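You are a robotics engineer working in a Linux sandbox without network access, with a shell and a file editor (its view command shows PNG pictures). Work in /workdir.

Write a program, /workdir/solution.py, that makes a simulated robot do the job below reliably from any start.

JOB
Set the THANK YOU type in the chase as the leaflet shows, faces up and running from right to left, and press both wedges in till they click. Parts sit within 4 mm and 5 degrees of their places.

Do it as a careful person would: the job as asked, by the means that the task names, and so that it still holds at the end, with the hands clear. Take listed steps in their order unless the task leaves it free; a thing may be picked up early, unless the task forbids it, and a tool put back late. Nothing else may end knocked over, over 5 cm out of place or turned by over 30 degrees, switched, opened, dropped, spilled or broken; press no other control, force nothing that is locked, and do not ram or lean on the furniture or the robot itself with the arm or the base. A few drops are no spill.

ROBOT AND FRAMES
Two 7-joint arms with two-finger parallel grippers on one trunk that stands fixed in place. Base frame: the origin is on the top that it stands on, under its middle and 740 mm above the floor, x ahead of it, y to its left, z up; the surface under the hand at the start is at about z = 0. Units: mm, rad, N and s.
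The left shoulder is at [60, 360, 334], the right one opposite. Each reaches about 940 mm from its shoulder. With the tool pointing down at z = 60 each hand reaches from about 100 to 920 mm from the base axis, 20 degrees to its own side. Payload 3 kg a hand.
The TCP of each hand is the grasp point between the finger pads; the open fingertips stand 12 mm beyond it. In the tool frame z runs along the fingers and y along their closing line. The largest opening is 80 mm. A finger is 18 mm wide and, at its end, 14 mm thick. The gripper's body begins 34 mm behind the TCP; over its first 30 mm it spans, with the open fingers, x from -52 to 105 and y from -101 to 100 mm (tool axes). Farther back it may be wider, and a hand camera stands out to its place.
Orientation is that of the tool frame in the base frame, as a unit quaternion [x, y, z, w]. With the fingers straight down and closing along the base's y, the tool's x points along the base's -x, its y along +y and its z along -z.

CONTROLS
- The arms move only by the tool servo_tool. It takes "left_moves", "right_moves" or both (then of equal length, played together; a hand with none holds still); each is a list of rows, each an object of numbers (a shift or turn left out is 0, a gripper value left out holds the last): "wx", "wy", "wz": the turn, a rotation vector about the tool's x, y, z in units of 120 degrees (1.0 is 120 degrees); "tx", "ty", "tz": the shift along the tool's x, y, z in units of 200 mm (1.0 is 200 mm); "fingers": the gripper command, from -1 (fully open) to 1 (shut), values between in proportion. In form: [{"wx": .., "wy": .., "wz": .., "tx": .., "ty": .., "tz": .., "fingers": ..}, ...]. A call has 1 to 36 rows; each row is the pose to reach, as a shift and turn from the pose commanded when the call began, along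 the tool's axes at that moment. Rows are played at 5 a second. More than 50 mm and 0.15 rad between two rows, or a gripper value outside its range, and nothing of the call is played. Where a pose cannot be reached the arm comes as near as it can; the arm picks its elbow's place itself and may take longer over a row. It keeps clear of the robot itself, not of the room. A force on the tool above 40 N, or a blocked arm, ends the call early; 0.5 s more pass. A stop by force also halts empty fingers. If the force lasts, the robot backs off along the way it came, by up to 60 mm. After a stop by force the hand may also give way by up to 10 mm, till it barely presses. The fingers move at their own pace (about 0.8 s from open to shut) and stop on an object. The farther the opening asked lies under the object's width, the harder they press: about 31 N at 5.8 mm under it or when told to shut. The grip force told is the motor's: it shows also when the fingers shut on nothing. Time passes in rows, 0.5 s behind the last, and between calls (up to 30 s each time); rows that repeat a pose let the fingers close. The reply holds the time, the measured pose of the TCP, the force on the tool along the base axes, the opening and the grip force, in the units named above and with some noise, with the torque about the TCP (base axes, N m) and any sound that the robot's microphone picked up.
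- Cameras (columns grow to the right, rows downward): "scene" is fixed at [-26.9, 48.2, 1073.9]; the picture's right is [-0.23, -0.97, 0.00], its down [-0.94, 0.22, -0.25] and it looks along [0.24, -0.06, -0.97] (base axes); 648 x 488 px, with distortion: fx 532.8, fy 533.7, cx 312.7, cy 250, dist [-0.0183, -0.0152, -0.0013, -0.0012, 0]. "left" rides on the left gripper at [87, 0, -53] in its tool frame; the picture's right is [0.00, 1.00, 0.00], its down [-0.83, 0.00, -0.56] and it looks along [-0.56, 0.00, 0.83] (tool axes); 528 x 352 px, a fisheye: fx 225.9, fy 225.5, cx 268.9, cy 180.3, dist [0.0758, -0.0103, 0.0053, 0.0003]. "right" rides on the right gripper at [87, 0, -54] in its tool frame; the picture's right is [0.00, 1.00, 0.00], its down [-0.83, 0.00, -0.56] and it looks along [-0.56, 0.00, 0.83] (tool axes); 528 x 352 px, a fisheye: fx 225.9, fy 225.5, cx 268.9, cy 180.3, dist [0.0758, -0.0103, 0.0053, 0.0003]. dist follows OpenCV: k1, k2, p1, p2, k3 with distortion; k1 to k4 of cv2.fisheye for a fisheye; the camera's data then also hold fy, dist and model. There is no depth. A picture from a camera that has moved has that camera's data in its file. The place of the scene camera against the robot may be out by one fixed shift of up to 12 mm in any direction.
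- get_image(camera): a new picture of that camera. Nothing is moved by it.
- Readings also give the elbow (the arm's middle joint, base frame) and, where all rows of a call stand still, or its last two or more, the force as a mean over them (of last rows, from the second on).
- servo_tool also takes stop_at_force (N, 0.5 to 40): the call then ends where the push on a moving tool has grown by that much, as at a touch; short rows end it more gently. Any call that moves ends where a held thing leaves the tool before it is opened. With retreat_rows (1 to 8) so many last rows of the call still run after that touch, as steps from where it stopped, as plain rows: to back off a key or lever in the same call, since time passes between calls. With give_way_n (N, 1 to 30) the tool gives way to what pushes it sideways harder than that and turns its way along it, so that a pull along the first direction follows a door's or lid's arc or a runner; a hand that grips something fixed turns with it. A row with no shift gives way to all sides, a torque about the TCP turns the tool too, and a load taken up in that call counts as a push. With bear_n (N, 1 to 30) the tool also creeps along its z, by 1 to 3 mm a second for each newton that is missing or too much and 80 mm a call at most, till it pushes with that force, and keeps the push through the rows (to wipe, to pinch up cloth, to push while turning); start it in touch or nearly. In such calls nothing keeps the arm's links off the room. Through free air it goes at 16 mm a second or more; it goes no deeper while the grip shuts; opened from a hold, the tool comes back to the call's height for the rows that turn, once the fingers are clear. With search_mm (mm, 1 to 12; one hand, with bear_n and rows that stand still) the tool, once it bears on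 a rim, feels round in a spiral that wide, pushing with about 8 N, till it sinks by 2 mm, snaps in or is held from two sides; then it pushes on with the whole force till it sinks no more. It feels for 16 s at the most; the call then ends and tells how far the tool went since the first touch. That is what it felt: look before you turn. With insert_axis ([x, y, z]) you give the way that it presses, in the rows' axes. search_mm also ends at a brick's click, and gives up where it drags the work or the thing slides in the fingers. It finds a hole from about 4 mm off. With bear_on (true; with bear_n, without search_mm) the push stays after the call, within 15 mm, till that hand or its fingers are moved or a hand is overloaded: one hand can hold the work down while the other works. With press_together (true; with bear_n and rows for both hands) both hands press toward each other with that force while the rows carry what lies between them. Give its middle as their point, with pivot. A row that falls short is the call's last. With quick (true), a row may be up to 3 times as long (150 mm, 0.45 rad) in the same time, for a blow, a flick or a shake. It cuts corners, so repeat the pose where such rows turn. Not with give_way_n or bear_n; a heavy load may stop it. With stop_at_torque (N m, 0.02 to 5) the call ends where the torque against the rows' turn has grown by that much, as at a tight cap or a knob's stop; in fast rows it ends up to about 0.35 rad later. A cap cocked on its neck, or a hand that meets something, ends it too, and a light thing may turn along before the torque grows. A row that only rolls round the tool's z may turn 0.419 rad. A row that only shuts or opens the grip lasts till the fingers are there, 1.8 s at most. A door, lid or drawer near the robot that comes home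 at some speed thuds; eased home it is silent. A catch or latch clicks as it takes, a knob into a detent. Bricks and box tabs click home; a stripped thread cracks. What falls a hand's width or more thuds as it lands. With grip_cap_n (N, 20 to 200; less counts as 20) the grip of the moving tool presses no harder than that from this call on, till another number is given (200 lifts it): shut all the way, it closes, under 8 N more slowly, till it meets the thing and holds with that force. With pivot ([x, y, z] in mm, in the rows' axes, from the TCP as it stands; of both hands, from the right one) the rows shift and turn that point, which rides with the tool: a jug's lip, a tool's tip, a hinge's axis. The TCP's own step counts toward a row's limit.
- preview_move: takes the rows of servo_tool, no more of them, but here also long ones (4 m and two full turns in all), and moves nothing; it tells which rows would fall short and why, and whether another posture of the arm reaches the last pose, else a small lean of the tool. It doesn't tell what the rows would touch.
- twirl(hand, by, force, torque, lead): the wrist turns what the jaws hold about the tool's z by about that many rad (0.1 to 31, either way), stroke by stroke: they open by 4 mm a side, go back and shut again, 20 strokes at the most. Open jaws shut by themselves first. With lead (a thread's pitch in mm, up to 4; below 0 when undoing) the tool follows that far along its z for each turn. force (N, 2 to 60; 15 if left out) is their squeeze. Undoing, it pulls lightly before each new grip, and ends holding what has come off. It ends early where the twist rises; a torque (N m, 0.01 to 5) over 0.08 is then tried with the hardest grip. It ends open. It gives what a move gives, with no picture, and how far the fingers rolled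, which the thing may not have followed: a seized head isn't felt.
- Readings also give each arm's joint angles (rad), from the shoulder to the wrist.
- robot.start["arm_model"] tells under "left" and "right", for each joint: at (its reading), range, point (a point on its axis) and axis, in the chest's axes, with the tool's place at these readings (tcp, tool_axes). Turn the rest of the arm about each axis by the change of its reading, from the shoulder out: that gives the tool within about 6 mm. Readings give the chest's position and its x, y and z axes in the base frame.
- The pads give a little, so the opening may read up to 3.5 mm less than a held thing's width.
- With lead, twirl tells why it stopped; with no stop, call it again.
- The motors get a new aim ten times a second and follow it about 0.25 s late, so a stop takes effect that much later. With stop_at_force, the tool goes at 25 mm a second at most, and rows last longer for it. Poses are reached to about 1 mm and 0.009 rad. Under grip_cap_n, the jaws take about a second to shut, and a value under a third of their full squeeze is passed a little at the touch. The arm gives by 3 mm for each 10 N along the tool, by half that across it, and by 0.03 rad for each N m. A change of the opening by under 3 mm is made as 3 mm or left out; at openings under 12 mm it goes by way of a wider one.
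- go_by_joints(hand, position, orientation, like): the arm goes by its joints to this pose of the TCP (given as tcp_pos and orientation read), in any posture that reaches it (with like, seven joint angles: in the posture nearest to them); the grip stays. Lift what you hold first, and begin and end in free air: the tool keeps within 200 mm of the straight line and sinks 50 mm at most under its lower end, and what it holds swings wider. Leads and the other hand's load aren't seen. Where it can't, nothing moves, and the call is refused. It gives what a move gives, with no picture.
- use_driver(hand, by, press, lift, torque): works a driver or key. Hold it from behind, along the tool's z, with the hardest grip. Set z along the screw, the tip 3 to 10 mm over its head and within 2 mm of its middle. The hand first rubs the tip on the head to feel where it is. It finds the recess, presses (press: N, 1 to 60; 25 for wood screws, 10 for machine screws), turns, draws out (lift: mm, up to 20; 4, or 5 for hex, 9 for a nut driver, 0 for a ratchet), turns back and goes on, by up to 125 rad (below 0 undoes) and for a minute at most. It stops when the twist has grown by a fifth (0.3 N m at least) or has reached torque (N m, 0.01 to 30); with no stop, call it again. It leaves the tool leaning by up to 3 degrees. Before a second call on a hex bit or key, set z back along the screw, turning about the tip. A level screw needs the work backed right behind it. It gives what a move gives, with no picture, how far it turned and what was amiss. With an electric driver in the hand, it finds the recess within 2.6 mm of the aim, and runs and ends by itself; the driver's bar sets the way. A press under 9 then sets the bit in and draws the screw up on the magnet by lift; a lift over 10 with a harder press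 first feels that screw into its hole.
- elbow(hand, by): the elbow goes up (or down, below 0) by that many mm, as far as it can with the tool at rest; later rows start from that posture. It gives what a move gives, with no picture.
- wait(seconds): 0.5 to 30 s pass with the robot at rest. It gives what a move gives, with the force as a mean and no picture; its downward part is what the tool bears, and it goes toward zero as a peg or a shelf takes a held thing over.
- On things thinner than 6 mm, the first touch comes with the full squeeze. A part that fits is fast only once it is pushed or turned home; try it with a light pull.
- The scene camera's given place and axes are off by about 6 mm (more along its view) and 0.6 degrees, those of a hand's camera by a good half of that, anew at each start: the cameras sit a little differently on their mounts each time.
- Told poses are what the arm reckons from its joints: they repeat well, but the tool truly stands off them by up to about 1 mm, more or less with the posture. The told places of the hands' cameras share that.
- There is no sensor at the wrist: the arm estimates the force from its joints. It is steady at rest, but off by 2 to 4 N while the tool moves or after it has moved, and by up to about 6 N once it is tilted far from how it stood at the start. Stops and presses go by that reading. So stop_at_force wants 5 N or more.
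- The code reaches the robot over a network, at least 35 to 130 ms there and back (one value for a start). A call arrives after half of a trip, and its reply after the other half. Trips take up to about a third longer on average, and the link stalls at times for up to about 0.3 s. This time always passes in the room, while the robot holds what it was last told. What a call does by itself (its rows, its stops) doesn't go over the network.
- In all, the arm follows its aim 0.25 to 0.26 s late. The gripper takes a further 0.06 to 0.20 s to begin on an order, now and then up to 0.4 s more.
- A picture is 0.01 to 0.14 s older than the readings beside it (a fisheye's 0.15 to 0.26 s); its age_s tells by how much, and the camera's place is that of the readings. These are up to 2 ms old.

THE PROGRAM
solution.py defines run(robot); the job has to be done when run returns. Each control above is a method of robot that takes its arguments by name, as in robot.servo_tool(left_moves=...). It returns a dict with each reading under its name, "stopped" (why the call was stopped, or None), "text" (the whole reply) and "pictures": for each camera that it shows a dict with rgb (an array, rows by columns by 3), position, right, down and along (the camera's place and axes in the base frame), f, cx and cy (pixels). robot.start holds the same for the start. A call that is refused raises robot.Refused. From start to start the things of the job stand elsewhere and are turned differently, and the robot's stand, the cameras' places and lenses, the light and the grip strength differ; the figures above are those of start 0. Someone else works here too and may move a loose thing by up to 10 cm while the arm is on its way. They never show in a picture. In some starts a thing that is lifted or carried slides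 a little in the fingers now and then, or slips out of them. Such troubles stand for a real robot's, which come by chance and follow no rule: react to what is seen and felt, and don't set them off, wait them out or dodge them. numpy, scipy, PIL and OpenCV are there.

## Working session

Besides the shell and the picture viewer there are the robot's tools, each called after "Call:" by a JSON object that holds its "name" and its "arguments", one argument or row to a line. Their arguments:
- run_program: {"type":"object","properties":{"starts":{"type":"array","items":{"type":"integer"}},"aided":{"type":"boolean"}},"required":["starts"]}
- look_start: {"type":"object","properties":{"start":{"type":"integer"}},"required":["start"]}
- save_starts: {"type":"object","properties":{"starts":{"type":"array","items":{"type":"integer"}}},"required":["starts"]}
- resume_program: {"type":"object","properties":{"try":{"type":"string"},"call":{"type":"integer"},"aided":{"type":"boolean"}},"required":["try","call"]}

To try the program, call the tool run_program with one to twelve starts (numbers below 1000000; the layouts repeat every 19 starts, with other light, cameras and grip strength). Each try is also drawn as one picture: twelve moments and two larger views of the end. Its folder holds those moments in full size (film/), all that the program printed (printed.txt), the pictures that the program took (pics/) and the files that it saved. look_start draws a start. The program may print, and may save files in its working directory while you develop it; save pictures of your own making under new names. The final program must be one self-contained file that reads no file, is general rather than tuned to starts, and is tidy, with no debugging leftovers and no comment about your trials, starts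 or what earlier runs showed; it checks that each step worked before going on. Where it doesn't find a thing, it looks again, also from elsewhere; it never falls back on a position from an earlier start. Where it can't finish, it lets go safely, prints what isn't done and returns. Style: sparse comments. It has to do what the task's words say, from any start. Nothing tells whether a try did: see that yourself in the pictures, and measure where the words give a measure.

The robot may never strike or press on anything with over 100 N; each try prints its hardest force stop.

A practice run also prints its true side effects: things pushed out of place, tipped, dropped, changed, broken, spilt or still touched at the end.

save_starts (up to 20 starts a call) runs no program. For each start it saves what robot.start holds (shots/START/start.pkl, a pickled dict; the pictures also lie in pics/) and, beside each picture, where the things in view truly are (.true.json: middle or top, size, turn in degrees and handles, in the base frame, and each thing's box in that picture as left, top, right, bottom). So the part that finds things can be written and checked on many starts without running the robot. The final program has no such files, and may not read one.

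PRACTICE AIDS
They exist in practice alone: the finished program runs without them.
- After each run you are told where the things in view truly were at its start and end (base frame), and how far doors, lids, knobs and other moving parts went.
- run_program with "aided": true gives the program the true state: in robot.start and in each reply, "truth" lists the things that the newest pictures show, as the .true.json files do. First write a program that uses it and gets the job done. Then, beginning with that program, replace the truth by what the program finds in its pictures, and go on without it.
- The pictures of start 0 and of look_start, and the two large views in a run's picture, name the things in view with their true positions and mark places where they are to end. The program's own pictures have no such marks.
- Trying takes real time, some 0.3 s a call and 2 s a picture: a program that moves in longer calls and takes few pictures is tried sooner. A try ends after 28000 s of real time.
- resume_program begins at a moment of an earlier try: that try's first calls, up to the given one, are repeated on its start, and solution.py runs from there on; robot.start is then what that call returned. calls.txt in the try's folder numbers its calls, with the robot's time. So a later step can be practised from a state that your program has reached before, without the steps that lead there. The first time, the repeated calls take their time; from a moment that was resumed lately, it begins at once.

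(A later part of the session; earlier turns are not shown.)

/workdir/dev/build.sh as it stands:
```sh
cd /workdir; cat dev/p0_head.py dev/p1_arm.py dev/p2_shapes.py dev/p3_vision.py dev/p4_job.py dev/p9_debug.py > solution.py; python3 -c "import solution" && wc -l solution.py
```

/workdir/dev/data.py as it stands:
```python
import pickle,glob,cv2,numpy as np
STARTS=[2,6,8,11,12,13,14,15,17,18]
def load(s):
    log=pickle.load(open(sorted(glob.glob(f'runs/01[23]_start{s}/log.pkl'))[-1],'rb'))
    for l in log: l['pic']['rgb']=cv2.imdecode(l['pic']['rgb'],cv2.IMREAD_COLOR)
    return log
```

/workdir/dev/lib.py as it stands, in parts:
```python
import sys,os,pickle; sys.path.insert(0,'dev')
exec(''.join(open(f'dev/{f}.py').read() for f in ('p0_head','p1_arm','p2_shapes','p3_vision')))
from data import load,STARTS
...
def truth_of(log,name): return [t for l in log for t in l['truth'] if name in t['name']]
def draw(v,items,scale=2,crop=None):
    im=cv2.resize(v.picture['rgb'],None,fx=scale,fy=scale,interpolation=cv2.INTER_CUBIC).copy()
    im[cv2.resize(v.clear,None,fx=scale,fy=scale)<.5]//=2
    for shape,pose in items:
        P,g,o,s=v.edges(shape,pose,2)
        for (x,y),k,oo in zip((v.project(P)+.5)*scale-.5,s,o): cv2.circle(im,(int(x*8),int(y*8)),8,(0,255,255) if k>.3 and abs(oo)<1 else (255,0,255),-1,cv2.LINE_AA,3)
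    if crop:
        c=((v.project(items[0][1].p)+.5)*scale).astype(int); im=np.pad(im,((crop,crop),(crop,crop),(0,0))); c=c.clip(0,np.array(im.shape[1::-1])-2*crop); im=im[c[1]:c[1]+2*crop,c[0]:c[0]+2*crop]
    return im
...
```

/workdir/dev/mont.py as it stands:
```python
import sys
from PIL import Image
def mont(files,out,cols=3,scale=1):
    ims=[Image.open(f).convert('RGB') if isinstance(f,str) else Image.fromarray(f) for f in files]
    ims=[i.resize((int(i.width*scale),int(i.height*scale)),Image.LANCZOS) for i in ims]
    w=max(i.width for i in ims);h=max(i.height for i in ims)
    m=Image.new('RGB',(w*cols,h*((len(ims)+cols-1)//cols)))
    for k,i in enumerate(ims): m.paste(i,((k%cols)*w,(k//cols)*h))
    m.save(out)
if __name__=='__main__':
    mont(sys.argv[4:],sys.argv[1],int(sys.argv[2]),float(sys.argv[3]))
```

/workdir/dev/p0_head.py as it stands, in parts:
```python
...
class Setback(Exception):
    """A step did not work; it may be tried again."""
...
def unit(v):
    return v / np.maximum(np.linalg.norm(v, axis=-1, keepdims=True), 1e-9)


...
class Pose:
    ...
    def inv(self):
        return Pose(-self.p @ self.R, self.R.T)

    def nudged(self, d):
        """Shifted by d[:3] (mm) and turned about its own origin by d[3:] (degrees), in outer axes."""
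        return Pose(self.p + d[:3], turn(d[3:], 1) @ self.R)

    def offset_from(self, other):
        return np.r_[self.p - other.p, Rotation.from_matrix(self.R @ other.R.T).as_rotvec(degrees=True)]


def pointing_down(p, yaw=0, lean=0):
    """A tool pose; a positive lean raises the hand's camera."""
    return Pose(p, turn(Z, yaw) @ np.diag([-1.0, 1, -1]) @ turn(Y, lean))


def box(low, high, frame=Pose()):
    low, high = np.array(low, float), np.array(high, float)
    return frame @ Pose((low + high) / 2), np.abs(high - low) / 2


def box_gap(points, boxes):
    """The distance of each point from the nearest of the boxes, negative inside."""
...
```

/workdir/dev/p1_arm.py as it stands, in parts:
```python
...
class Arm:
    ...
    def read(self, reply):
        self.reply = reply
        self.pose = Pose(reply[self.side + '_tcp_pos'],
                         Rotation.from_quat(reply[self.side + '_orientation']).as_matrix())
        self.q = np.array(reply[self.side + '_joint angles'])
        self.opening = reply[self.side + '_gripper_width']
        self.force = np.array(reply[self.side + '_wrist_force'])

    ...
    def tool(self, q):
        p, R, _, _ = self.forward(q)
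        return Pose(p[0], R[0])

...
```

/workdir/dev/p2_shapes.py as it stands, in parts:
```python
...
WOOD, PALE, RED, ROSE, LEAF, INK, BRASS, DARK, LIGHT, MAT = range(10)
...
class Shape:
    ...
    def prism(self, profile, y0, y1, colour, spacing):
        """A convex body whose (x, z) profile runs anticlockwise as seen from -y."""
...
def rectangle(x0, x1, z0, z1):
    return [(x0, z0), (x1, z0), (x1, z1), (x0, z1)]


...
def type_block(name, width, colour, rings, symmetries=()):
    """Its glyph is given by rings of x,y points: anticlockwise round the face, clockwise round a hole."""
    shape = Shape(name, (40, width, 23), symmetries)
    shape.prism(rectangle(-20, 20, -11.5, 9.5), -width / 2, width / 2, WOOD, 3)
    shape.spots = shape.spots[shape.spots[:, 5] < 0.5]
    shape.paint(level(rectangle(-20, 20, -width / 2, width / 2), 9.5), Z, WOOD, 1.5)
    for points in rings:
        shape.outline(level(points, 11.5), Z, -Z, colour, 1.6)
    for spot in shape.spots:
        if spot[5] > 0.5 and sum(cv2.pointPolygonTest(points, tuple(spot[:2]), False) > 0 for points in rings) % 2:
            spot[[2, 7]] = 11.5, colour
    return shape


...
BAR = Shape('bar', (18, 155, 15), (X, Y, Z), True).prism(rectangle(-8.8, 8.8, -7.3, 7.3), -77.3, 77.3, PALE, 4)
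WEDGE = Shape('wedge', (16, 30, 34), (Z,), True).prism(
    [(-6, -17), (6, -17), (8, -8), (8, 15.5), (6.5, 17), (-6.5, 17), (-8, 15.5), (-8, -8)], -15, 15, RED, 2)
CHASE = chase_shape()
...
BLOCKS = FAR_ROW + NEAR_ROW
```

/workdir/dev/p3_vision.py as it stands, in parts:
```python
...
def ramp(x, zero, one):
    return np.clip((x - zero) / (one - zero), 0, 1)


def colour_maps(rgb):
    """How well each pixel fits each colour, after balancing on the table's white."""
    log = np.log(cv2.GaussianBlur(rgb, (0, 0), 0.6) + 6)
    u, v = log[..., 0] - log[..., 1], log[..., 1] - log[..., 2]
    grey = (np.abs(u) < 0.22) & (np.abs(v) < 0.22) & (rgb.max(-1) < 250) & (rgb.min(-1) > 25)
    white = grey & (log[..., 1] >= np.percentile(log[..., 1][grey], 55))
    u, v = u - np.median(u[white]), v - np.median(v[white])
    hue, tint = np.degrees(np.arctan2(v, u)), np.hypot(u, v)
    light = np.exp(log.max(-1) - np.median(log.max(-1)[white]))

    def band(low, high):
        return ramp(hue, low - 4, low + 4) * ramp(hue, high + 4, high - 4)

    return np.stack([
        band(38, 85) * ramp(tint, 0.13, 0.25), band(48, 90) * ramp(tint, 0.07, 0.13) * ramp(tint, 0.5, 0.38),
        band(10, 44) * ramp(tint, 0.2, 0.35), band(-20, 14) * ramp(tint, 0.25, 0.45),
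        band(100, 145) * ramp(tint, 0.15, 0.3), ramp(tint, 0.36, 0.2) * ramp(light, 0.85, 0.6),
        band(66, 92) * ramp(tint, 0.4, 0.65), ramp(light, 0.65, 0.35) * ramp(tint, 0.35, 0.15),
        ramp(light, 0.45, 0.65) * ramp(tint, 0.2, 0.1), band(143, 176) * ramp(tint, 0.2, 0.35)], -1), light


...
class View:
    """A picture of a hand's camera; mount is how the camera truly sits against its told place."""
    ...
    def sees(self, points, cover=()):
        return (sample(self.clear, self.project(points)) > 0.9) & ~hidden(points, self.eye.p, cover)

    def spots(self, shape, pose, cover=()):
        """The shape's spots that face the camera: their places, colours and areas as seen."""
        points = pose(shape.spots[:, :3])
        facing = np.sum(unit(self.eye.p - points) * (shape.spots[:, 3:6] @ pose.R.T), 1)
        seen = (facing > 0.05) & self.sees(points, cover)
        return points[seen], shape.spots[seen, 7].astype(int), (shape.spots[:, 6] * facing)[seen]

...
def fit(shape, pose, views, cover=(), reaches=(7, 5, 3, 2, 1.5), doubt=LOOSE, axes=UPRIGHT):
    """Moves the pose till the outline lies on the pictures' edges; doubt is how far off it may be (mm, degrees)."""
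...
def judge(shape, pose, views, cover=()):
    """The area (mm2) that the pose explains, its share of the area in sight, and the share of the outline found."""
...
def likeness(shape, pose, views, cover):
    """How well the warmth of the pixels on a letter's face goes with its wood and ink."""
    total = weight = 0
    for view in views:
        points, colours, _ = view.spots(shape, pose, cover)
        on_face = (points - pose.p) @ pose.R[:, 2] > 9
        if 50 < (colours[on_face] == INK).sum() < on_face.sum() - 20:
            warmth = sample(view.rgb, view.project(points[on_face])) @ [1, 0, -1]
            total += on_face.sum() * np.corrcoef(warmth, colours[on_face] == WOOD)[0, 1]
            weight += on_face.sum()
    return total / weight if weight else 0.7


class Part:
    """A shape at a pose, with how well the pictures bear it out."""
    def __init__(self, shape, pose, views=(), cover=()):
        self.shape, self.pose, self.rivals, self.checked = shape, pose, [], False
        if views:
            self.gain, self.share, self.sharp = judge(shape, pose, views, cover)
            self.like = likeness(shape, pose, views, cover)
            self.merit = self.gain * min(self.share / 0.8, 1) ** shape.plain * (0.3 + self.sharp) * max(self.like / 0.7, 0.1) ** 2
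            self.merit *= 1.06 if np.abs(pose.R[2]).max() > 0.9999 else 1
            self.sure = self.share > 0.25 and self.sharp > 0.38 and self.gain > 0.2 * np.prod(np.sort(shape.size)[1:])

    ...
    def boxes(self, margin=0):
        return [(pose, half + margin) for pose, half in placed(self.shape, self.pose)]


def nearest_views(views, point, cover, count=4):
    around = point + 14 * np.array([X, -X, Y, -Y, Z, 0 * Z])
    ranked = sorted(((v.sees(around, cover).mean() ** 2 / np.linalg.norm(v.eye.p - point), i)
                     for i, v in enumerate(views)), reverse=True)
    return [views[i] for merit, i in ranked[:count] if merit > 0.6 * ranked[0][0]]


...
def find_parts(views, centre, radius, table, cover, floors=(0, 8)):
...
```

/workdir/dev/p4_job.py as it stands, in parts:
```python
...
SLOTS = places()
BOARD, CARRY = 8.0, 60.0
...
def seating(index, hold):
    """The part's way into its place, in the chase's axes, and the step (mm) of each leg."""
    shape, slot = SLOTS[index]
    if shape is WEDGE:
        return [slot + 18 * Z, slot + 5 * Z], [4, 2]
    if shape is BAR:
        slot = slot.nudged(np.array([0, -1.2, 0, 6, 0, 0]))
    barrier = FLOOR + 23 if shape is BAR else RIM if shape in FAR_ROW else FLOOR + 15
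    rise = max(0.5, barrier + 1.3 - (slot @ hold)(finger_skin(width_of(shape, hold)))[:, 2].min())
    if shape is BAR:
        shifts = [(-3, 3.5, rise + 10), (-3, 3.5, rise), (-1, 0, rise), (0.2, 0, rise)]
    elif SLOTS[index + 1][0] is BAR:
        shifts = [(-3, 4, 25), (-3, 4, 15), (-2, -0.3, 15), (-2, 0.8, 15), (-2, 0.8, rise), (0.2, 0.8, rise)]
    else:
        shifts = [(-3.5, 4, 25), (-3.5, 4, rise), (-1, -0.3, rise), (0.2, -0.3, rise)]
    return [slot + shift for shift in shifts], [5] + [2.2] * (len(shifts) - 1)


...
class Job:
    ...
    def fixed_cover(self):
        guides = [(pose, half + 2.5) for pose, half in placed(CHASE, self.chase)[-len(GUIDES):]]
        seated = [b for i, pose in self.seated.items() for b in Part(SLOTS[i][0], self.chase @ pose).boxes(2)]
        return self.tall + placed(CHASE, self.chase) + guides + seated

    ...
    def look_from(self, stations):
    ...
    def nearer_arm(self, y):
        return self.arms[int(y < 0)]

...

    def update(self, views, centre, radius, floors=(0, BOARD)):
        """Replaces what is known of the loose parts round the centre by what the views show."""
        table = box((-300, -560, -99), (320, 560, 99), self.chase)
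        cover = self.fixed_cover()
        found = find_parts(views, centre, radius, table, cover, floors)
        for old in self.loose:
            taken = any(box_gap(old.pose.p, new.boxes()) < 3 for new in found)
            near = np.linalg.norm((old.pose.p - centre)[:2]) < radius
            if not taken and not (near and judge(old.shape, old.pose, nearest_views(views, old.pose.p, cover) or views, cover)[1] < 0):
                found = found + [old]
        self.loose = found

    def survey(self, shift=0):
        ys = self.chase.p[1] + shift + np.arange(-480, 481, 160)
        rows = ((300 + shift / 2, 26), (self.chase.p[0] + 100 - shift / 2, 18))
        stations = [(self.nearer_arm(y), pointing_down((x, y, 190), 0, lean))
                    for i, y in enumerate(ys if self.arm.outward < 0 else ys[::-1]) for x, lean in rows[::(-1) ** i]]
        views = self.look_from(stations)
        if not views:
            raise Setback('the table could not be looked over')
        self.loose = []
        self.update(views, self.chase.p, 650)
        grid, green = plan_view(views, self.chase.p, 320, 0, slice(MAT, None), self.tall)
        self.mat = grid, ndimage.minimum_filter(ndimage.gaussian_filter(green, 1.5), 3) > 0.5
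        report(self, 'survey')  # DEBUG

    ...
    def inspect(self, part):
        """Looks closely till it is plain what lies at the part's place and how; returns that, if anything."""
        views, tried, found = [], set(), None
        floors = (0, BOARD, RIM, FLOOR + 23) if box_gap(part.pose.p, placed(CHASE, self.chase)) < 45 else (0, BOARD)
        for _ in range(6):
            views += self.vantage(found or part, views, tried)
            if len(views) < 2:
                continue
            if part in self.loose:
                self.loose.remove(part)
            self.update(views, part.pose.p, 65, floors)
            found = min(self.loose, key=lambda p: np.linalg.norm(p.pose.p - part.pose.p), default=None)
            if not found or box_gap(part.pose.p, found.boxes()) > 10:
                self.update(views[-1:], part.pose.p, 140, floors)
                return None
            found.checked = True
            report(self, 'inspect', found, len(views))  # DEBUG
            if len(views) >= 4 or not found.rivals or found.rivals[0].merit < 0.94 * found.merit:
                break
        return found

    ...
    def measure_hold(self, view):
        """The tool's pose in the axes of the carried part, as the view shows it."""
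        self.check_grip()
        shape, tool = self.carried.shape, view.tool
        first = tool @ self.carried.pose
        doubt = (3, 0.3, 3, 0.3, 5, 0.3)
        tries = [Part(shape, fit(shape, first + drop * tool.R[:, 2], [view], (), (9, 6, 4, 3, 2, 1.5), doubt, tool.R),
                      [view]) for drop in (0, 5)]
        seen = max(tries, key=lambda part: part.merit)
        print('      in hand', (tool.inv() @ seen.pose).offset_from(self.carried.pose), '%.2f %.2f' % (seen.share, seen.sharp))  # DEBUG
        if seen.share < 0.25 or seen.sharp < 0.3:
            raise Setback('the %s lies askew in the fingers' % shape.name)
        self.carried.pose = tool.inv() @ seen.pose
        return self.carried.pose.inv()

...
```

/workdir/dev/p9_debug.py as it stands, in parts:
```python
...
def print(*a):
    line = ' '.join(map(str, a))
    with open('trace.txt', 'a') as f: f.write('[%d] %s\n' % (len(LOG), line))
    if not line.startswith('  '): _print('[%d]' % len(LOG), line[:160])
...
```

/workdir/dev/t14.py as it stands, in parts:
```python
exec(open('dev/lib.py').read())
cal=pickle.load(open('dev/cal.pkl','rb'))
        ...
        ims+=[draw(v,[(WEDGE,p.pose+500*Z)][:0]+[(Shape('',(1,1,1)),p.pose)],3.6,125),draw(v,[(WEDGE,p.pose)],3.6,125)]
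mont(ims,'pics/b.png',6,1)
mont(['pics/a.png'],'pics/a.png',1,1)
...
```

Call:
{"name": "run_program", "arguments": {
  "starts": [0],
  "aided": true
}}

```text
start 0: the program ran to its end; ended at 456 s after 246 calls; force stops 0; side effects: none; picture: runs/014_start0/film.png
truly, at the start (base frame, mm): letter t block middle [369.0, 238.0, 20.0], turned -92.0 degrees; letter h block middle [290.0, 108.0, 20.0], turned -92.0 degrees; letter a block middle [468.0, 343.0, 18.0], turned -20.0 degrees; letter n block middle [443.0, 170.0, 20.0], turned -92.0 degrees; letter k block middle [295.0, 306.0, 20.0], turned -92.0 degrees; spacer bar middle [359.0, -284.0, 16.0], turned 18.0 degrees; heart ornament middle [368.0, 172.0, 20.0], turned -92.0 degrees; letter y block middle [478.0, 260.0, 20.0], turned -17.0 degrees; letter o block middle [473.0, 96.0, 20.0], turned 30.0 degrees; letter u block middle [191.0, 258.0, 12.0], turned -37.0 degrees; flower ornament middle [174.0, 134.0, 12.0], turned 60.0 degrees; spacer bar middle [253.0, -394.0, 16.0], turned -94.0 degrees; locking wedge middle [296.0, -363.0, 16.0], turned 15.0 degrees; locking wedge middle [308.0, -399.0, 16.0], turned -163.0 degrees; type leaflet middle [611.0, -92.0, 133.0], turned -89.0 degrees; type chase middle [340.0, -70.0, 10.0], turned -90.0 degrees
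truly, at the end (base frame, mm): letter t block middle [387.0, -134.0, 19.0], turned -90.0 degrees; letter h block middle [180.0, -166.0, 12.0], turned -90.0 degrees; letter a block middle [468.0, 343.0, 18.0], turned -20.0 degrees; letter n block middle [443.0, 170.0, 20.0], turned -92.0 degrees; letter k block middle [295.0, 306.0, 20.0], turned -92.0 degrees; spacer bar middle [359.0, -284.0, 16.0], turned 18.0 degrees; heart ornament middle [368.0, 172.0, 20.0], turned -92.0 degrees; letter y block middle [478.0, 260.0, 20.0], turned -17.0 degrees; letter o block middle [473.0, 96.0, 20.0], turned 30.0 degrees; letter u block middle [191.0, 258.0, 12.0], turned -37.0 degrees; flower ornament middle [174.0, 134.0, 12.0], turned 60.0 degrees; spacer bar middle [253.0, -394.0, 16.0], turned -94.0 degrees; locking wedge middle [296.0, -363.0, 16.0], turned 15.0 degrees; locking wedge middle [308.0, -399.0, 16.0], turned -163.0 degrees; furniture board middle [343.0, -362.0, 4.0], turned -87.0 degrees
[39] Setback: the H lies askew in the fingers
[44] Setback: the H lies askew in the fingers
[49] Setback: the H lies askew in the fingers
[54] Setback: the H lies askew in the fingers
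[59] Setback: the H lies askew in the fingers
[64] Setback: the H lies askew in the fingers
[69] Setback: the H lies askew in the fingers
[70] end: seated 1 clicked 0 time 456 cpu 45
```

```bash
cd /workdir; ls runs/014_start0 | head -20; head -30 runs/014_start0/trace.txt; cat > dev/rl.py <<'EOF'
import sys,os,pickle,glob; sys.path.insert(0,'dev')
exec(''.join(open(f'dev/{f}.py').read() for f in ('p0_head','p1_arm','p2_shapes','p3_vision','p4_job')))
from mont import mont
np.set_printoptions(precision=2,suppress=True,linewidth=200)
src=open('dev/lib.py').read(); exec(src[src.index('def draw'):])
SH={s.name:s for s in BLOCKS+[BAR,WEDGE]}
def rlog(run):
    return pickle.load(open(sorted(glob.glob(f'runs/*{run}/log.pkl'))[-1],'rb'))
def V(l):
    pic=dict(l['pic']); pic['rgb']=cv2.imdecode(pic['rgb'],cv2.IMREAD_COLOR)
    return View(pic,Pose(*l['tool']),l['opening'],Pose(*l['mount']))
def items(l):
    ch=Pose(*l['chase']); out=[]
    if l['carried']: out.append((SH[l['carried'][0]],Pose(*l['tool'])@Pose(*l['carried'][1])))
    return out+[(CHASE,ch)]+[(SH[n],Pose(*p)) for n,p in l['loose']]+[(SLOTS[i][0],ch@Pose(*p)) for i,p in l['seated'].items()]
if __name__=='__main__' and sys.argv[0].endswith('rl.py'):
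    log=rlog(sys.argv[1]); scale=float(sys.argv[2]); ims=[]
    for a in sys.argv[3:]:
        l=log[int(a.strip('p'))-1]; v=V(l); ims.append(draw(v,[] if 'p' in a else items(l),scale))
    mont(ims,'pics/b.png',max(1,int(1600/528/scale)) if len(ims)>1 else 1,1)
EOF
python3 dev/rl.py 014_start0 1.5 33 34 35 39
```

```text
calls.txt
film
film.png
log.pkl
pics
printed.txt
solution.py
trace.txt
[24]   survey heart(367,172) wedge(296,-362) flower(173,133) wedge(307,-398) bar(358,-283) Y(477,261) A(467,345) bar(252,-393) O(474,97) T(370,238) N(443,171) K(295,305) H(290,107) U(190,257)
[26]     seen T [369.1 237.7  19.7] yaw -91 tilt 0 0.79 0.70 rival 0.45 2 | true letter t block [ 0.1 -0.3 -0.3] yaw -92 tilt 0
[26]     T set 1.1 
[27]       pre-grasp [-0.1  0.  -0.1] 0.76 0.83
[28]       in hand [ 0.7  0.2 -2.1 -0.  -2.  -0. ] 0.32 0.30
[28]       chase [-1.1 -0.5  0.2 -0.2] 0.72
[28]       seat [-0.3  0.2 -0.2] None [-1.   1.2 -0.9]
[29]       chase [-0.2 -0.2 -0.1 -0. ] 0.68
[29]       confirm [-0.1 -0.2 -0.3  1.   0.2  0.2] 0.80 0.84
[33]     seen H [310.6 159.4  19.9] yaw -92 tilt 0 0.74 0.78 rival 0.37 2 | true letter h block [-0.4  0.4 -0.1] yaw -93 tilt 0
[33]     H set 9.0 move
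[34]       pre-grasp [0.8 0.3 0. ] 0.75 0.72
[35]       in hand [-0.6  0.3 -0.3 -0.1  0.2  0.1] 0.78 0.57
[35]       put down [0.4 0.1 0.8] None
[37]     seen H [ 179.5 -165.    11.5] yaw -89 tilt 0 0.69 0.67 rival 0.35 2 | true letter h block [ 0.5  1.  -0.5] yaw -90 tilt 0
[37]     H set 0.0 
[38]       pre-grasp [-0.1 -0.   0.2] 0.69 0.76
[39]       in hand [-3.2  0.2  5.9 -0.  10.7  0. ] 0.41 0.15
[39] Setback: the H lies askew in the fingers
[40]       in hand [-1.3  0.5 -0.1  0.1 -0.4 -0.1] 0.76 0.76
[40]       put down [ 0.1 -0.1  0.3] stopped in row 18 (left hand): the force on the tool changed by as much as was asked; the commanded pose now lies on the row's line, as far along as the tool got
[42]     seen H [ 181.  -165.5   12. ] yaw -89 tilt 0 0.71 0.73 rival 0.37 2 | true letter h block [1.  0.5 0. ] yaw 90 tilt 0
[42]     H set 0.0 
[43]       pre-grasp [-0.3  0.1  0.3] 0.70 0.75
[44]       in hand [-0.9  0.4 -0.2  0.  -1.6  0. ] 0.27 0.24
[44] Setback: the H lies askew in the fingers
[45]       in hand [-1.7 -0.2 -0.1 -0.1 -0.5 -0. ] 0.76 0.74
[45]       put down [0.3 0.2 0.4] None
[47]     seen H [ 180.5 -165.8   11.5] yaw -89 tilt 0 0.73 0.73 rival 0.40 2 | true letter h block [ 0.5  1.2 -0.5] yaw -90 tilt 0
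[47]     H set 0.0 
```

View /workdir/pics/b.png

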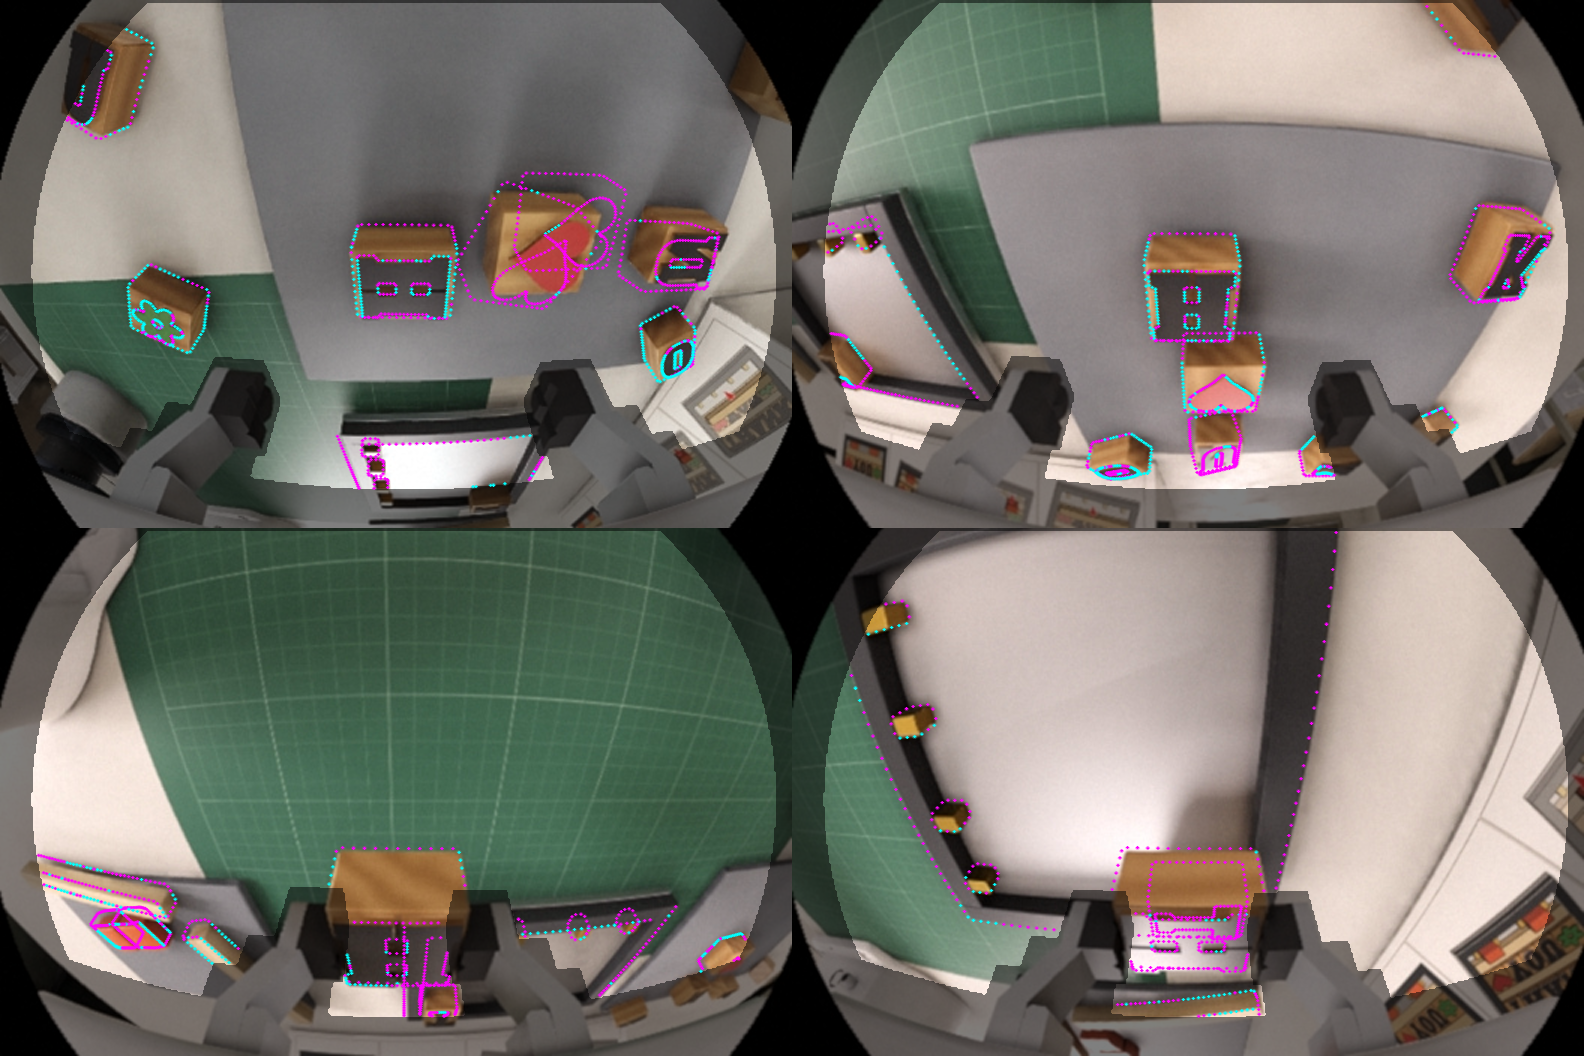

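```bash
cd /workdir; python3 - <<'EOF'
s=open('dev/p3_vision.py').read()
s=s.replace("ramp(tint, 0.36, 0.2) * ramp(light, 0.85, 0.6),","ramp(tint, 0.36, 0.2),")
s=s.replace('''        facing = np.sum(unit(self.eye.p - points) * (shape.spots[:, 3:6] @ pose.R.T), 1)
        seen = (facing > 0.05) & self.sees(points, cover)
        return points[seen], shape.spots[seen, 7].astype(int), (shape.spots[:, 6] * facing)[seen]''','''        normals = shape.spots[:, 3:6] @ pose.R.T
        facing = np.sum(unit(self.eye.p - points) * normals, 1)
        glare = (normals[:, 2] > 0.7) * ramp(facing, 0.7, 0.55)
        seen = (facing > 0.05) & self.sees(points, cover)
        return points[seen], shape.spots[seen, 7].astype(int), (shape.spots[:, 6] * facing * (1 - 0.8 * glare))[seen]''')
s=s.replace("            self.gain, self.share, self.sharp = judge(shape, pose, views, cover)","            self.gain, self.share, self.sharp = judge(shape, pose, views, cover)")
s=s.replace("        if 50 < (colours[on_face] == INK).sum() < on_face.sum() - 20:","        if 50 < (colours[on_face] == INK).sum() < on_face.sum() - 20:")
open('dev/p3_vision.py','w').write(s)

s=open('dev/p4_job.py').read()
a=s.index('    def update(self'); b=s.index('    def survey(')
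s=s[:a]+'''    def update(self, views, centre, radius, floors=(0, BOARD)):
        """Refits the known parts round the centre, forgets those that are gone and adds those that are new."""
        fixed = self.fixed_cover()
        for old in [part for part in self.loose if np.linalg.norm((part.pose.p - centre)[:2]) < radius + 30]:
            cover = fixed + [b for part in self.loose if part is not old for b in part.boxes()]
            near = nearest_views(views, old.pose.p, cover)
            if len(near) > 1:
                new = Part(old.shape, fit(old.shape, old.pose, near, cover, doubt=(5, 5, 3, 4, 4, 5)), near, cover)
                if new.sure:
                    old.pose = new.pose
                elif new.share < 0.1:
                    self.loose.remove(old)
        table = box((-300, -560, -99), (320, 560, 99), self.chase)
        known = [b for part in self.loose for b in part.boxes(3)]
        self.loose += find_parts(views, centre, radius, table, fixed + known, floors)

    def look_round(self, point, floors=(0, BOARD)):
        x, y = np.clip(point[0], 300, self.chase.p[0] + 100), point[1]
        views = self.look_from([(self.nearer_arm(y), pointing_down((x + dx, y + dy, 170), 0, 24))
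                                for dx, dy in ((-30, -70), (30, 0), (-30, 70))])
        if views:
            self.update(views, point * [1, 1, 0], 150, floors)

'''+s[b:]
a=s.index('            if part in self.loose:\n                self.loose.remove(part)'); b=s.index('            found.checked = True')
s=s[:a]+'''            self.loose = [p for p in self.loose if p not in (part, found)]
            self.update(views, part.pose.p, 65, floors)
            found = min(self.loose, key=lambda p: box_gap(part.pose.p, p.boxes()), default=None)
            if not found or box_gap(part.pose.p, found.boxes()) > 5:
                return self.look_round(part.pose.p, floors)
'''+s[b:]
open('dev/p4_job.py','w').write(s)
EOF
cat > dev/t16.py <<'EOF'
exec(open('dev/rl.py').read())
log=rlog(sys.argv[1]); ims=[]
for i,l in enumerate(log):
    if not l['carried']: continue
    v=V(l); shape=SH[l['carried'][0]]; tool=v.tool; first=tool@Pose(*l['carried'][1])
    out=[]
    for d in ((0,0,0,0,0,0),(0,0,4,0,0,0),(2,0,0,0,5,0),(-2,0,2,0,-5,0)):
        p=fit(shape,tool@(Pose(*l['carried'][1]).nudged(np.array(d,float))),[v],(),(9,6,4,3,2,1.5),(3,.3,3,.3,5,.3),tool.R)
        out.append((tool.inv()@p).offset_from(Pose(*l['carried'][1]))[[0,2,4]])
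        if not any(d): p0=p
    P=Part(shape,p0,[v]); print(i+1,shape.name,*out,'%.2f %.2f'%(P.share,P.sharp))
    ims.append(draw(v,[(shape,p0)],2.5,160))
mont(ims[:15],'pics/b.png',5,1)
EOF
python3 dev/t16.py 014_start0
```

```text
28 T [ 0.36 -1.71 -1.89] [0.45 7.63 4.12] [ 0.34 -1.66 -1.72] [ 0.34 -1.72 -2.04] 0.82 0.44
35 H [-0.3  -0.66 -0.1 ] [-0.53 -0.5  -0.08] [-0.3  -0.64 -0.03] [-0.41 -0.59 -0.12] 0.94 0.47
39 H [-2.33  0.85 -1.16] [-2.33  0.84 -1.18] [-2.22  0.76 -1.17] [-2.41  0.93 -1.11] 0.94 0.33
40 H [-1.29 -0.15 -0.4 ] [-1.27  5.97 -0.24] [-1.29 -0.15 -0.37] [-1.32 -0.13 -0.45] 0.93 0.76
44 H [-0.87 -0.13 -1.61] [-0.93 -0.02 -1.38] [-0.89 -0.13 -1.62] [-0.97 -0.08 -1.65] 0.94 0.33
45 H [-1.66 -0.1  -0.45] [-1.75  6.18 -0.17] [-1.62 -0.12 -0.42] [-1.67 -0.1  -0.48] 0.93 0.74
49 H [-1.72 -0.18 -1.26] [-1.8  -0.1  -1.21] [-1.68 -0.19 -1.17] [-1.77 -0.15 -1.3 ] 0.94 0.33
50 H [-1.48 -0.42 -0.33] [-0.96  8.02  6.45] [-1.44 -0.45 -0.29] [-1.48 -0.43 -0.34] 0.93 0.76
54 H [-1.15  0.22 -2.06] [-1.22  0.29 -2.01] [-1.1   0.21 -1.96] [-1.23  0.27 -2.1 ] 0.94 0.36
55 H [-1.75  0.44 -1.99] [-2.11  0.87 -1.46] [-1.64  0.35 -2.  ] [-2.35  1.09 -1.36] 0.94 0.33
59 H [-0.45 -0.24 -0.91] [-0.49 -0.17 -0.84] [-0.38 -0.22 -0.75] [-0.5  -0.2  -0.95] 0.94 0.35
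60 H [-1.25 -0.24  0.37] [-1.19  5.81  0.26] [-1.21 -0.26  0.35] [-1.27 -0.22  0.35] 0.93 0.70
64 H [-0.99  0.13 -1.53] [-1.08  0.22 -1.43] [-0.94  0.11 -1.48] [-1.06  0.18 -1.54] 0.94 0.34
65 H [-1.44  0.15 -0.65] [-1.45  0.17 -0.65] [-1.42  0.14 -0.6 ] [-1.45  0.16 -0.68] 0.93 0.73
69 H [-0.68 -0.05 -1.41] [-0.81  0.08 -1.35] [-0.67  0.03 -1.16] [-0.76  0.04 -1.38] 0.94 0.36
70 H [-1.3   0.17 -0.69] [-1.29  0.17 -0.68] [-1.26  0.15 -0.65] [-1.31  0.17 -0.72] 0.93 0.78
```

View /workdir/pics/b.png

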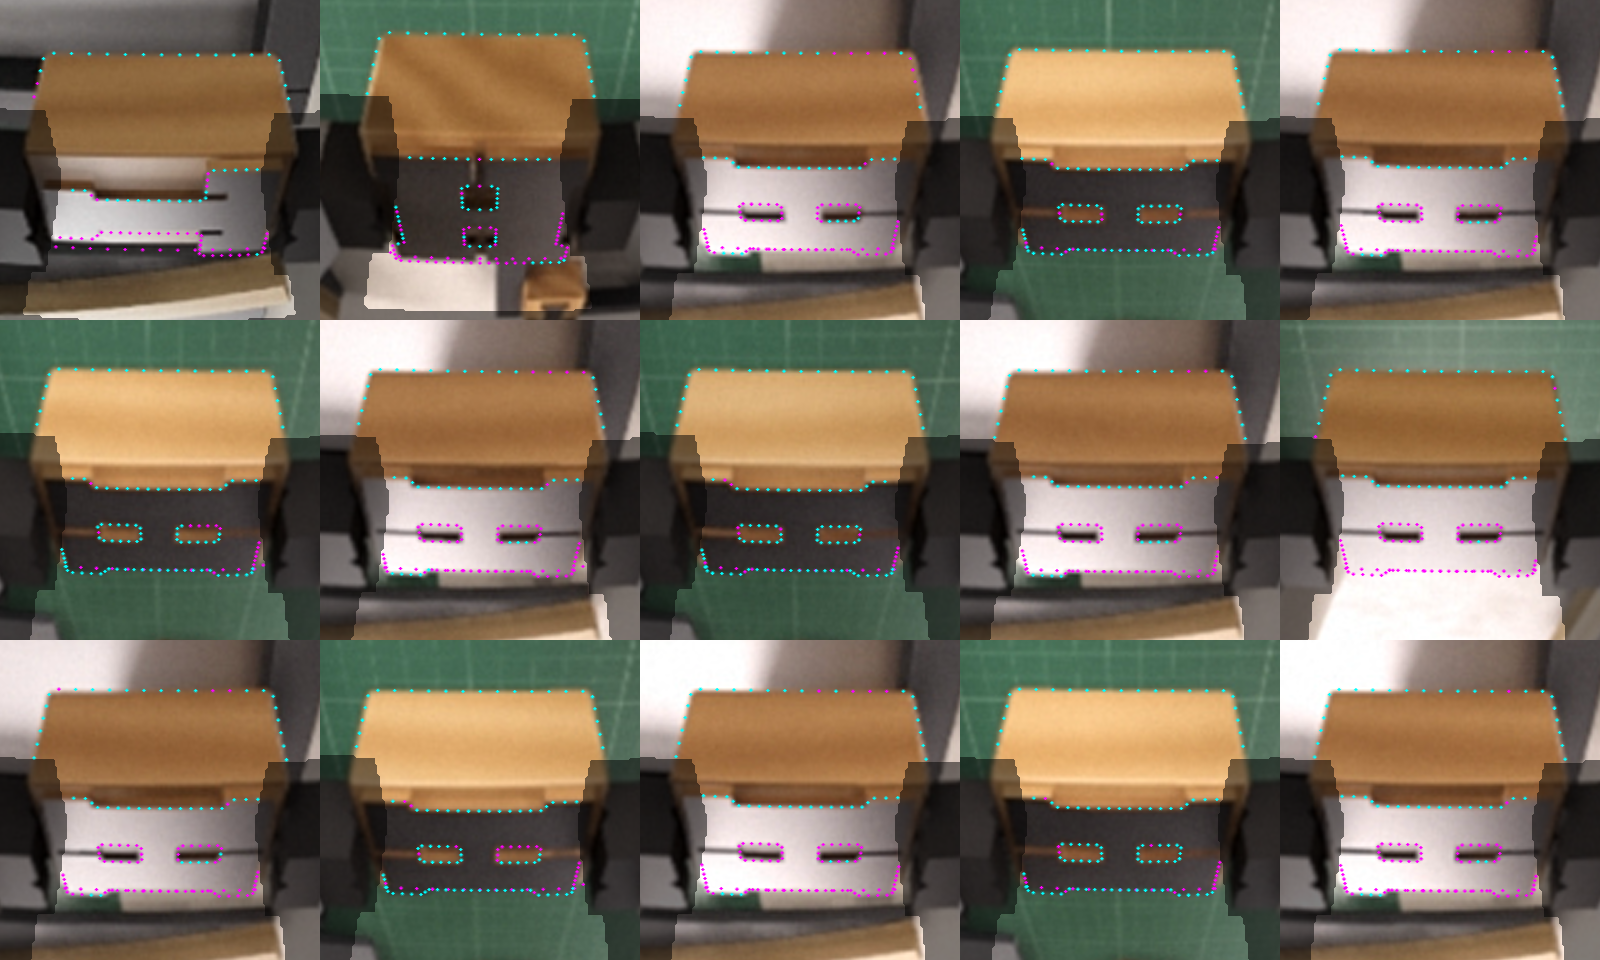

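```bash
cd /workdir; python3 - <<'EOF'
s=open('dev/p2_shapes.py').read()
s=s.replace("shape.prism(rectangle(-20, 20, -11.5, 9.5), -width / 2, width / 2, WOOD, 3)","shape.prism(rectangle(-19.75, 19.75, -11.3, 9.3), 0.25 - width / 2, width / 2 - 0.25, WOOD, 3)")
open('dev/p2_shapes.py','w').write(s)
s=open('dev/p4_job.py').read()
s=s.replace("doubt = (3, 0.3, 3, 0.3, 5, 0.3)","doubt = (0.5, 0.3, 3, 0.3, 2, 0.3)")
s=s.replace("""        if seen.share < 0.25 or seen.sharp < 0.3:
            raise Setback('the %s lies askew""","""        if seen.share < 0.45 or seen.sharp < 0.2:
            raise Setback('the %s lies askew""")
s=s.replace("(-2, -0.3, 15), (-2, 0.8, 15), (-2, 0.8, rise), (0.2, 0.8, rise)]","(-2, -0.7, 15), (-2, 0.4, 15), (-2, 0.4, rise), (0.2, 0.4, rise)]")
open('dev/p4_job.py','w').write(s)
EOF
python3 dev/t16.py 014_start0 | cut -c1-30 | head -8; sh dev/build.sh
```

```text
28 T [ 1.38 -2.32 -1.7 ] [1.37
35 H [ 0.67 -1.15  0.28] [ 0.6
39 H [-1.24  0.22 -0.81] [-1.3
40 H [-0.33 -0.67 -0.06] [-0.1
44 H [ 0.22 -0.72 -1.21] [-0.0
45 H [-0.66 -0.65 -0.04] [-0.6
49 H [-0.73 -0.74 -0.9 ] [-0.7
50 H [-0.47 -0.99  0.06] [0.05
1460 solution.py
```

Call:
{"name": "run_program", "arguments": {
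  "starts": [0,2],
  "aided": true
}}

```text
start 0: the program ran to its end; ended at 541 s after 225 calls; force stops 0; side effects: none; picture: runs/015_start0/film.png
truly, at the start (base frame, mm): letter t block middle [369.0, 238.0, 20.0], turned -92.0 degrees; letter h block middle [290.0, 108.0, 20.0], turned -92.0 degrees; letter a block middle [468.0, 343.0, 18.0], turned -20.0 degrees; letter n block middle [443.0, 170.0, 20.0], turned -92.0 degrees; letter k block middle [295.0, 306.0, 20.0], turned -92.0 degrees; spacer bar middle [359.0, -284.0, 16.0], turned 18.0 degrees; heart ornament middle [368.0, 172.0, 20.0], turned -92.0 degrees; letter y block middle [478.0, 260.0, 20.0], turned -17.0 degrees; letter o block middle [473.0, 96.0, 20.0], turned 30.0 degrees; letter u block middle [191.0, 258.0, 12.0], turned -37.0 degrees; flower ornament middle [174.0, 134.0, 12.0], turned 60.0 degrees; spacer bar middle [253.0, -394.0, 16.0], turned -94.0 degrees; locking wedge middle [296.0, -363.0, 16.0], turned 15.0 degrees; locking wedge middle [308.0, -399.0, 16.0], turned -163.0 degrees; type leaflet middle [611.0, -92.0, 133.0], turned -89.0 degrees; type chase middle [340.0, -70.0, 10.0], turned -90.0 degrees
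truly, at the end (base frame, mm): letter t block middle [387.0, -134.0, 19.0], turned -90.0 degrees; letter h block middle [387.0, -103.0, 19.0], turned -90.0 degrees; letter a block middle [276.0, -228.0, 20.0], turned 49.0 degrees; letter n block middle [443.0, 170.0, 20.0], turned -92.0 degrees; letter k block middle [295.0, 306.0, 20.0], turned -92.0 degrees; spacer bar middle [359.0, -284.0, 16.0], turned 18.0 degrees; heart ornament middle [367.0, 172.0, 20.0], turned -92.0 degrees; letter y block middle [478.0, 260.0, 20.0], turned -17.0 degrees; letter o block middle [473.0, 96.0, 20.0], turned 30.0 degrees; letter u block middle [191.0, 258.0, 12.0], turned -37.0 degrees; flower ornament middle [174.0, 134.0, 12.0], turned 60.0 degrees; spacer bar middle [253.0, -394.0, 16.0], turned -94.0 degrees; locking wedge middle [296.0, -363.0, 16.0], turned 15.0 degrees; locking wedge middle [308.0, -399.0, 16.0], turned -163.0 degrees; furniture board middle [343.0, -362.0, 4.0], turned -87.0 degrees
[45] Setback: the A is not where it was
[53] Setback: the A is not where it was
[56] Setback: the A is not where it was
[64] Setback: the A is not where it was
[68] Setback: the A is not where it was
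[71] Setback: the A is not where it was
[74] Setback: the A is not where it was
[74] end: seated 2 clicked 0 time 540 cpu 146

start 2: the program ran to its end; ended at 822 s after 368 calls; force stops 0; side effects: none; picture: runs/015_start2/film.png
truly, at the start (base frame, mm): letter t block middle [350.0, 244.0, 20.0], turned -90.0 degrees; letter h block middle [274.0, 112.0, 20.0], turned -90.0 degrees; letter a block middle [418.0, 361.0, 16.0], turned 58.0 degrees; letter n block middle [434.0, 187.0, 20.0], turned 76.0 degrees; letter k block middle [190.0, 172.0, 12.0], turned 79.0 degrees; spacer bar middle [422.0, -315.0, 16.0], turned -100.0 degrees; heart ornament middle [485.0, 292.0, 16.0], turned 171.0 degrees; letter y block middle [428.0, 275.0, 20.0], turned -17.0 degrees; letter o block middle [417.0, 102.0, 20.0], turned -107.0 degrees; letter u block middle [184.0, 267.0, 12.0], turned -5.0 degrees; flower ornament middle [274.0, 178.0, 20.0], turned -90.0 degrees; spacer bar middle [345.0, -383.0, 16.0], turned -111.0 degrees; locking wedge middle [299.0, -230.0, 16.0], turned 154.0 degrees; locking wedge middle [239.0, -295.0, 12.0], turned 77.0 degrees; type leaflet middle [613.0, -150.0, 133.0], turned -90.0 degrees; type chase middle [340.0, -70.0, 10.0], turned -90.0 degrees
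truly, at the end (base frame, mm): letter t block middle [387.0, -134.0, 19.0], turned -90.0 degrees; letter h block middle [387.0, -103.0, 19.0], turned -90.0 degrees; letter a block middle [387.0, -71.0, 19.0], turned -90.0 degrees; letter n block middle [387.0, -40.0, 19.0], turned -90.0 degrees; letter k block middle [175.0, -167.0, 20.0], turned -69.0 degrees; spacer bar middle [422.0, -315.0, 16.0], turned -100.0 degrees; heart ornament middle [485.0, 292.0, 16.0], turned 171.0 degrees; letter y block middle [428.0, 275.0, 20.0], turned -17.0 degrees; letter o block middle [417.0, 102.0, 20.0], turned -107.0 degrees; letter u block middle [184.0, 267.0, 12.0], turned -5.0 degrees; flower ornament middle [274.0, 178.0, 20.0], turned -90.0 degrees; spacer bar middle [345.0, -383.0, 16.0], turned -111.0 degrees; locking wedge middle [299.0, -230.0, 16.0], turned 154.0 degrees; locking wedge middle [239.0, -295.0, 12.0], turned 77.0 degrees
[52] other posture [ 1.7  0.4 -0.7  2.4  0.4  0.6  1.2] [ 1.8  0.5 -0.9  2.4  0.8  0.5  1.9]
[52] Setback: stopped (right hand): the held thing left the tool; the commanded pose is now the measured one
[76] refused right [ 0.9  0.3  0.5  2.3 -0.5  1.1 -3.5] [ 0.8  0.5  0.7  2.2 -0.8  1.3 -3.4] [187.4  65.8 129.6] [192.  80.  99.] it found no way there; nothing move
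[76] refused right [ 0.8  0.4  0.6  2.2 -0.7  1.2 -3.4] [ 0.8  0.5  0.7  2.2 -0.8  1.3 -3.4] [190.   68.7 111.8] [192.  80.  99.] it found no way there; nothing move
[76] refused right [ 0.8  0.4  0.6  2.2 -0.7  1.2 -3.4] [ 0.9  0.5  0.6  2.2 -0.8  1.3 -3.5] [190.   68.7 111.8] [192.  80.  99.] it found no way there; nothing move
[76] refused right [ 0.8  0.4  0.6  2.2 -0.7  1.2 -3.4] [ 0.9  0.5  0.6  2.2 -0.8  1.2 -3.4] [190.   68.7 111.8] [191.  74. 105.] it found no way there; nothing move
[76] Setback: no free way for the right arm
[79] Setback: the U is not where it was
[91] Setback: the K is not where it was
[101] Setback: the K is not where it was
[106] other posture [ 1.3  0.3  0.1  2.3 -0.1  0.5 -1.3] [ 1.3  0.3  0.1  2.3 -0.   0.6 -0.2]
[106] Setback: stopped (left hand): the held thing left the tool; the commanded pose is now the measured one
[124] refused left [ 1.3  0.5  0.1  2.  -0.   0.9 -3. ] [ 1.3  0.4  0.1  2.  -0.   1.  -3. ] [ 179.8 -184.2   89.6] [ 179. -184.  140.] it found no way there; nothing
[125] Setback: the Y is not where it was
[125] end: seated 4 clicked 0 time 822 cpu 288
```

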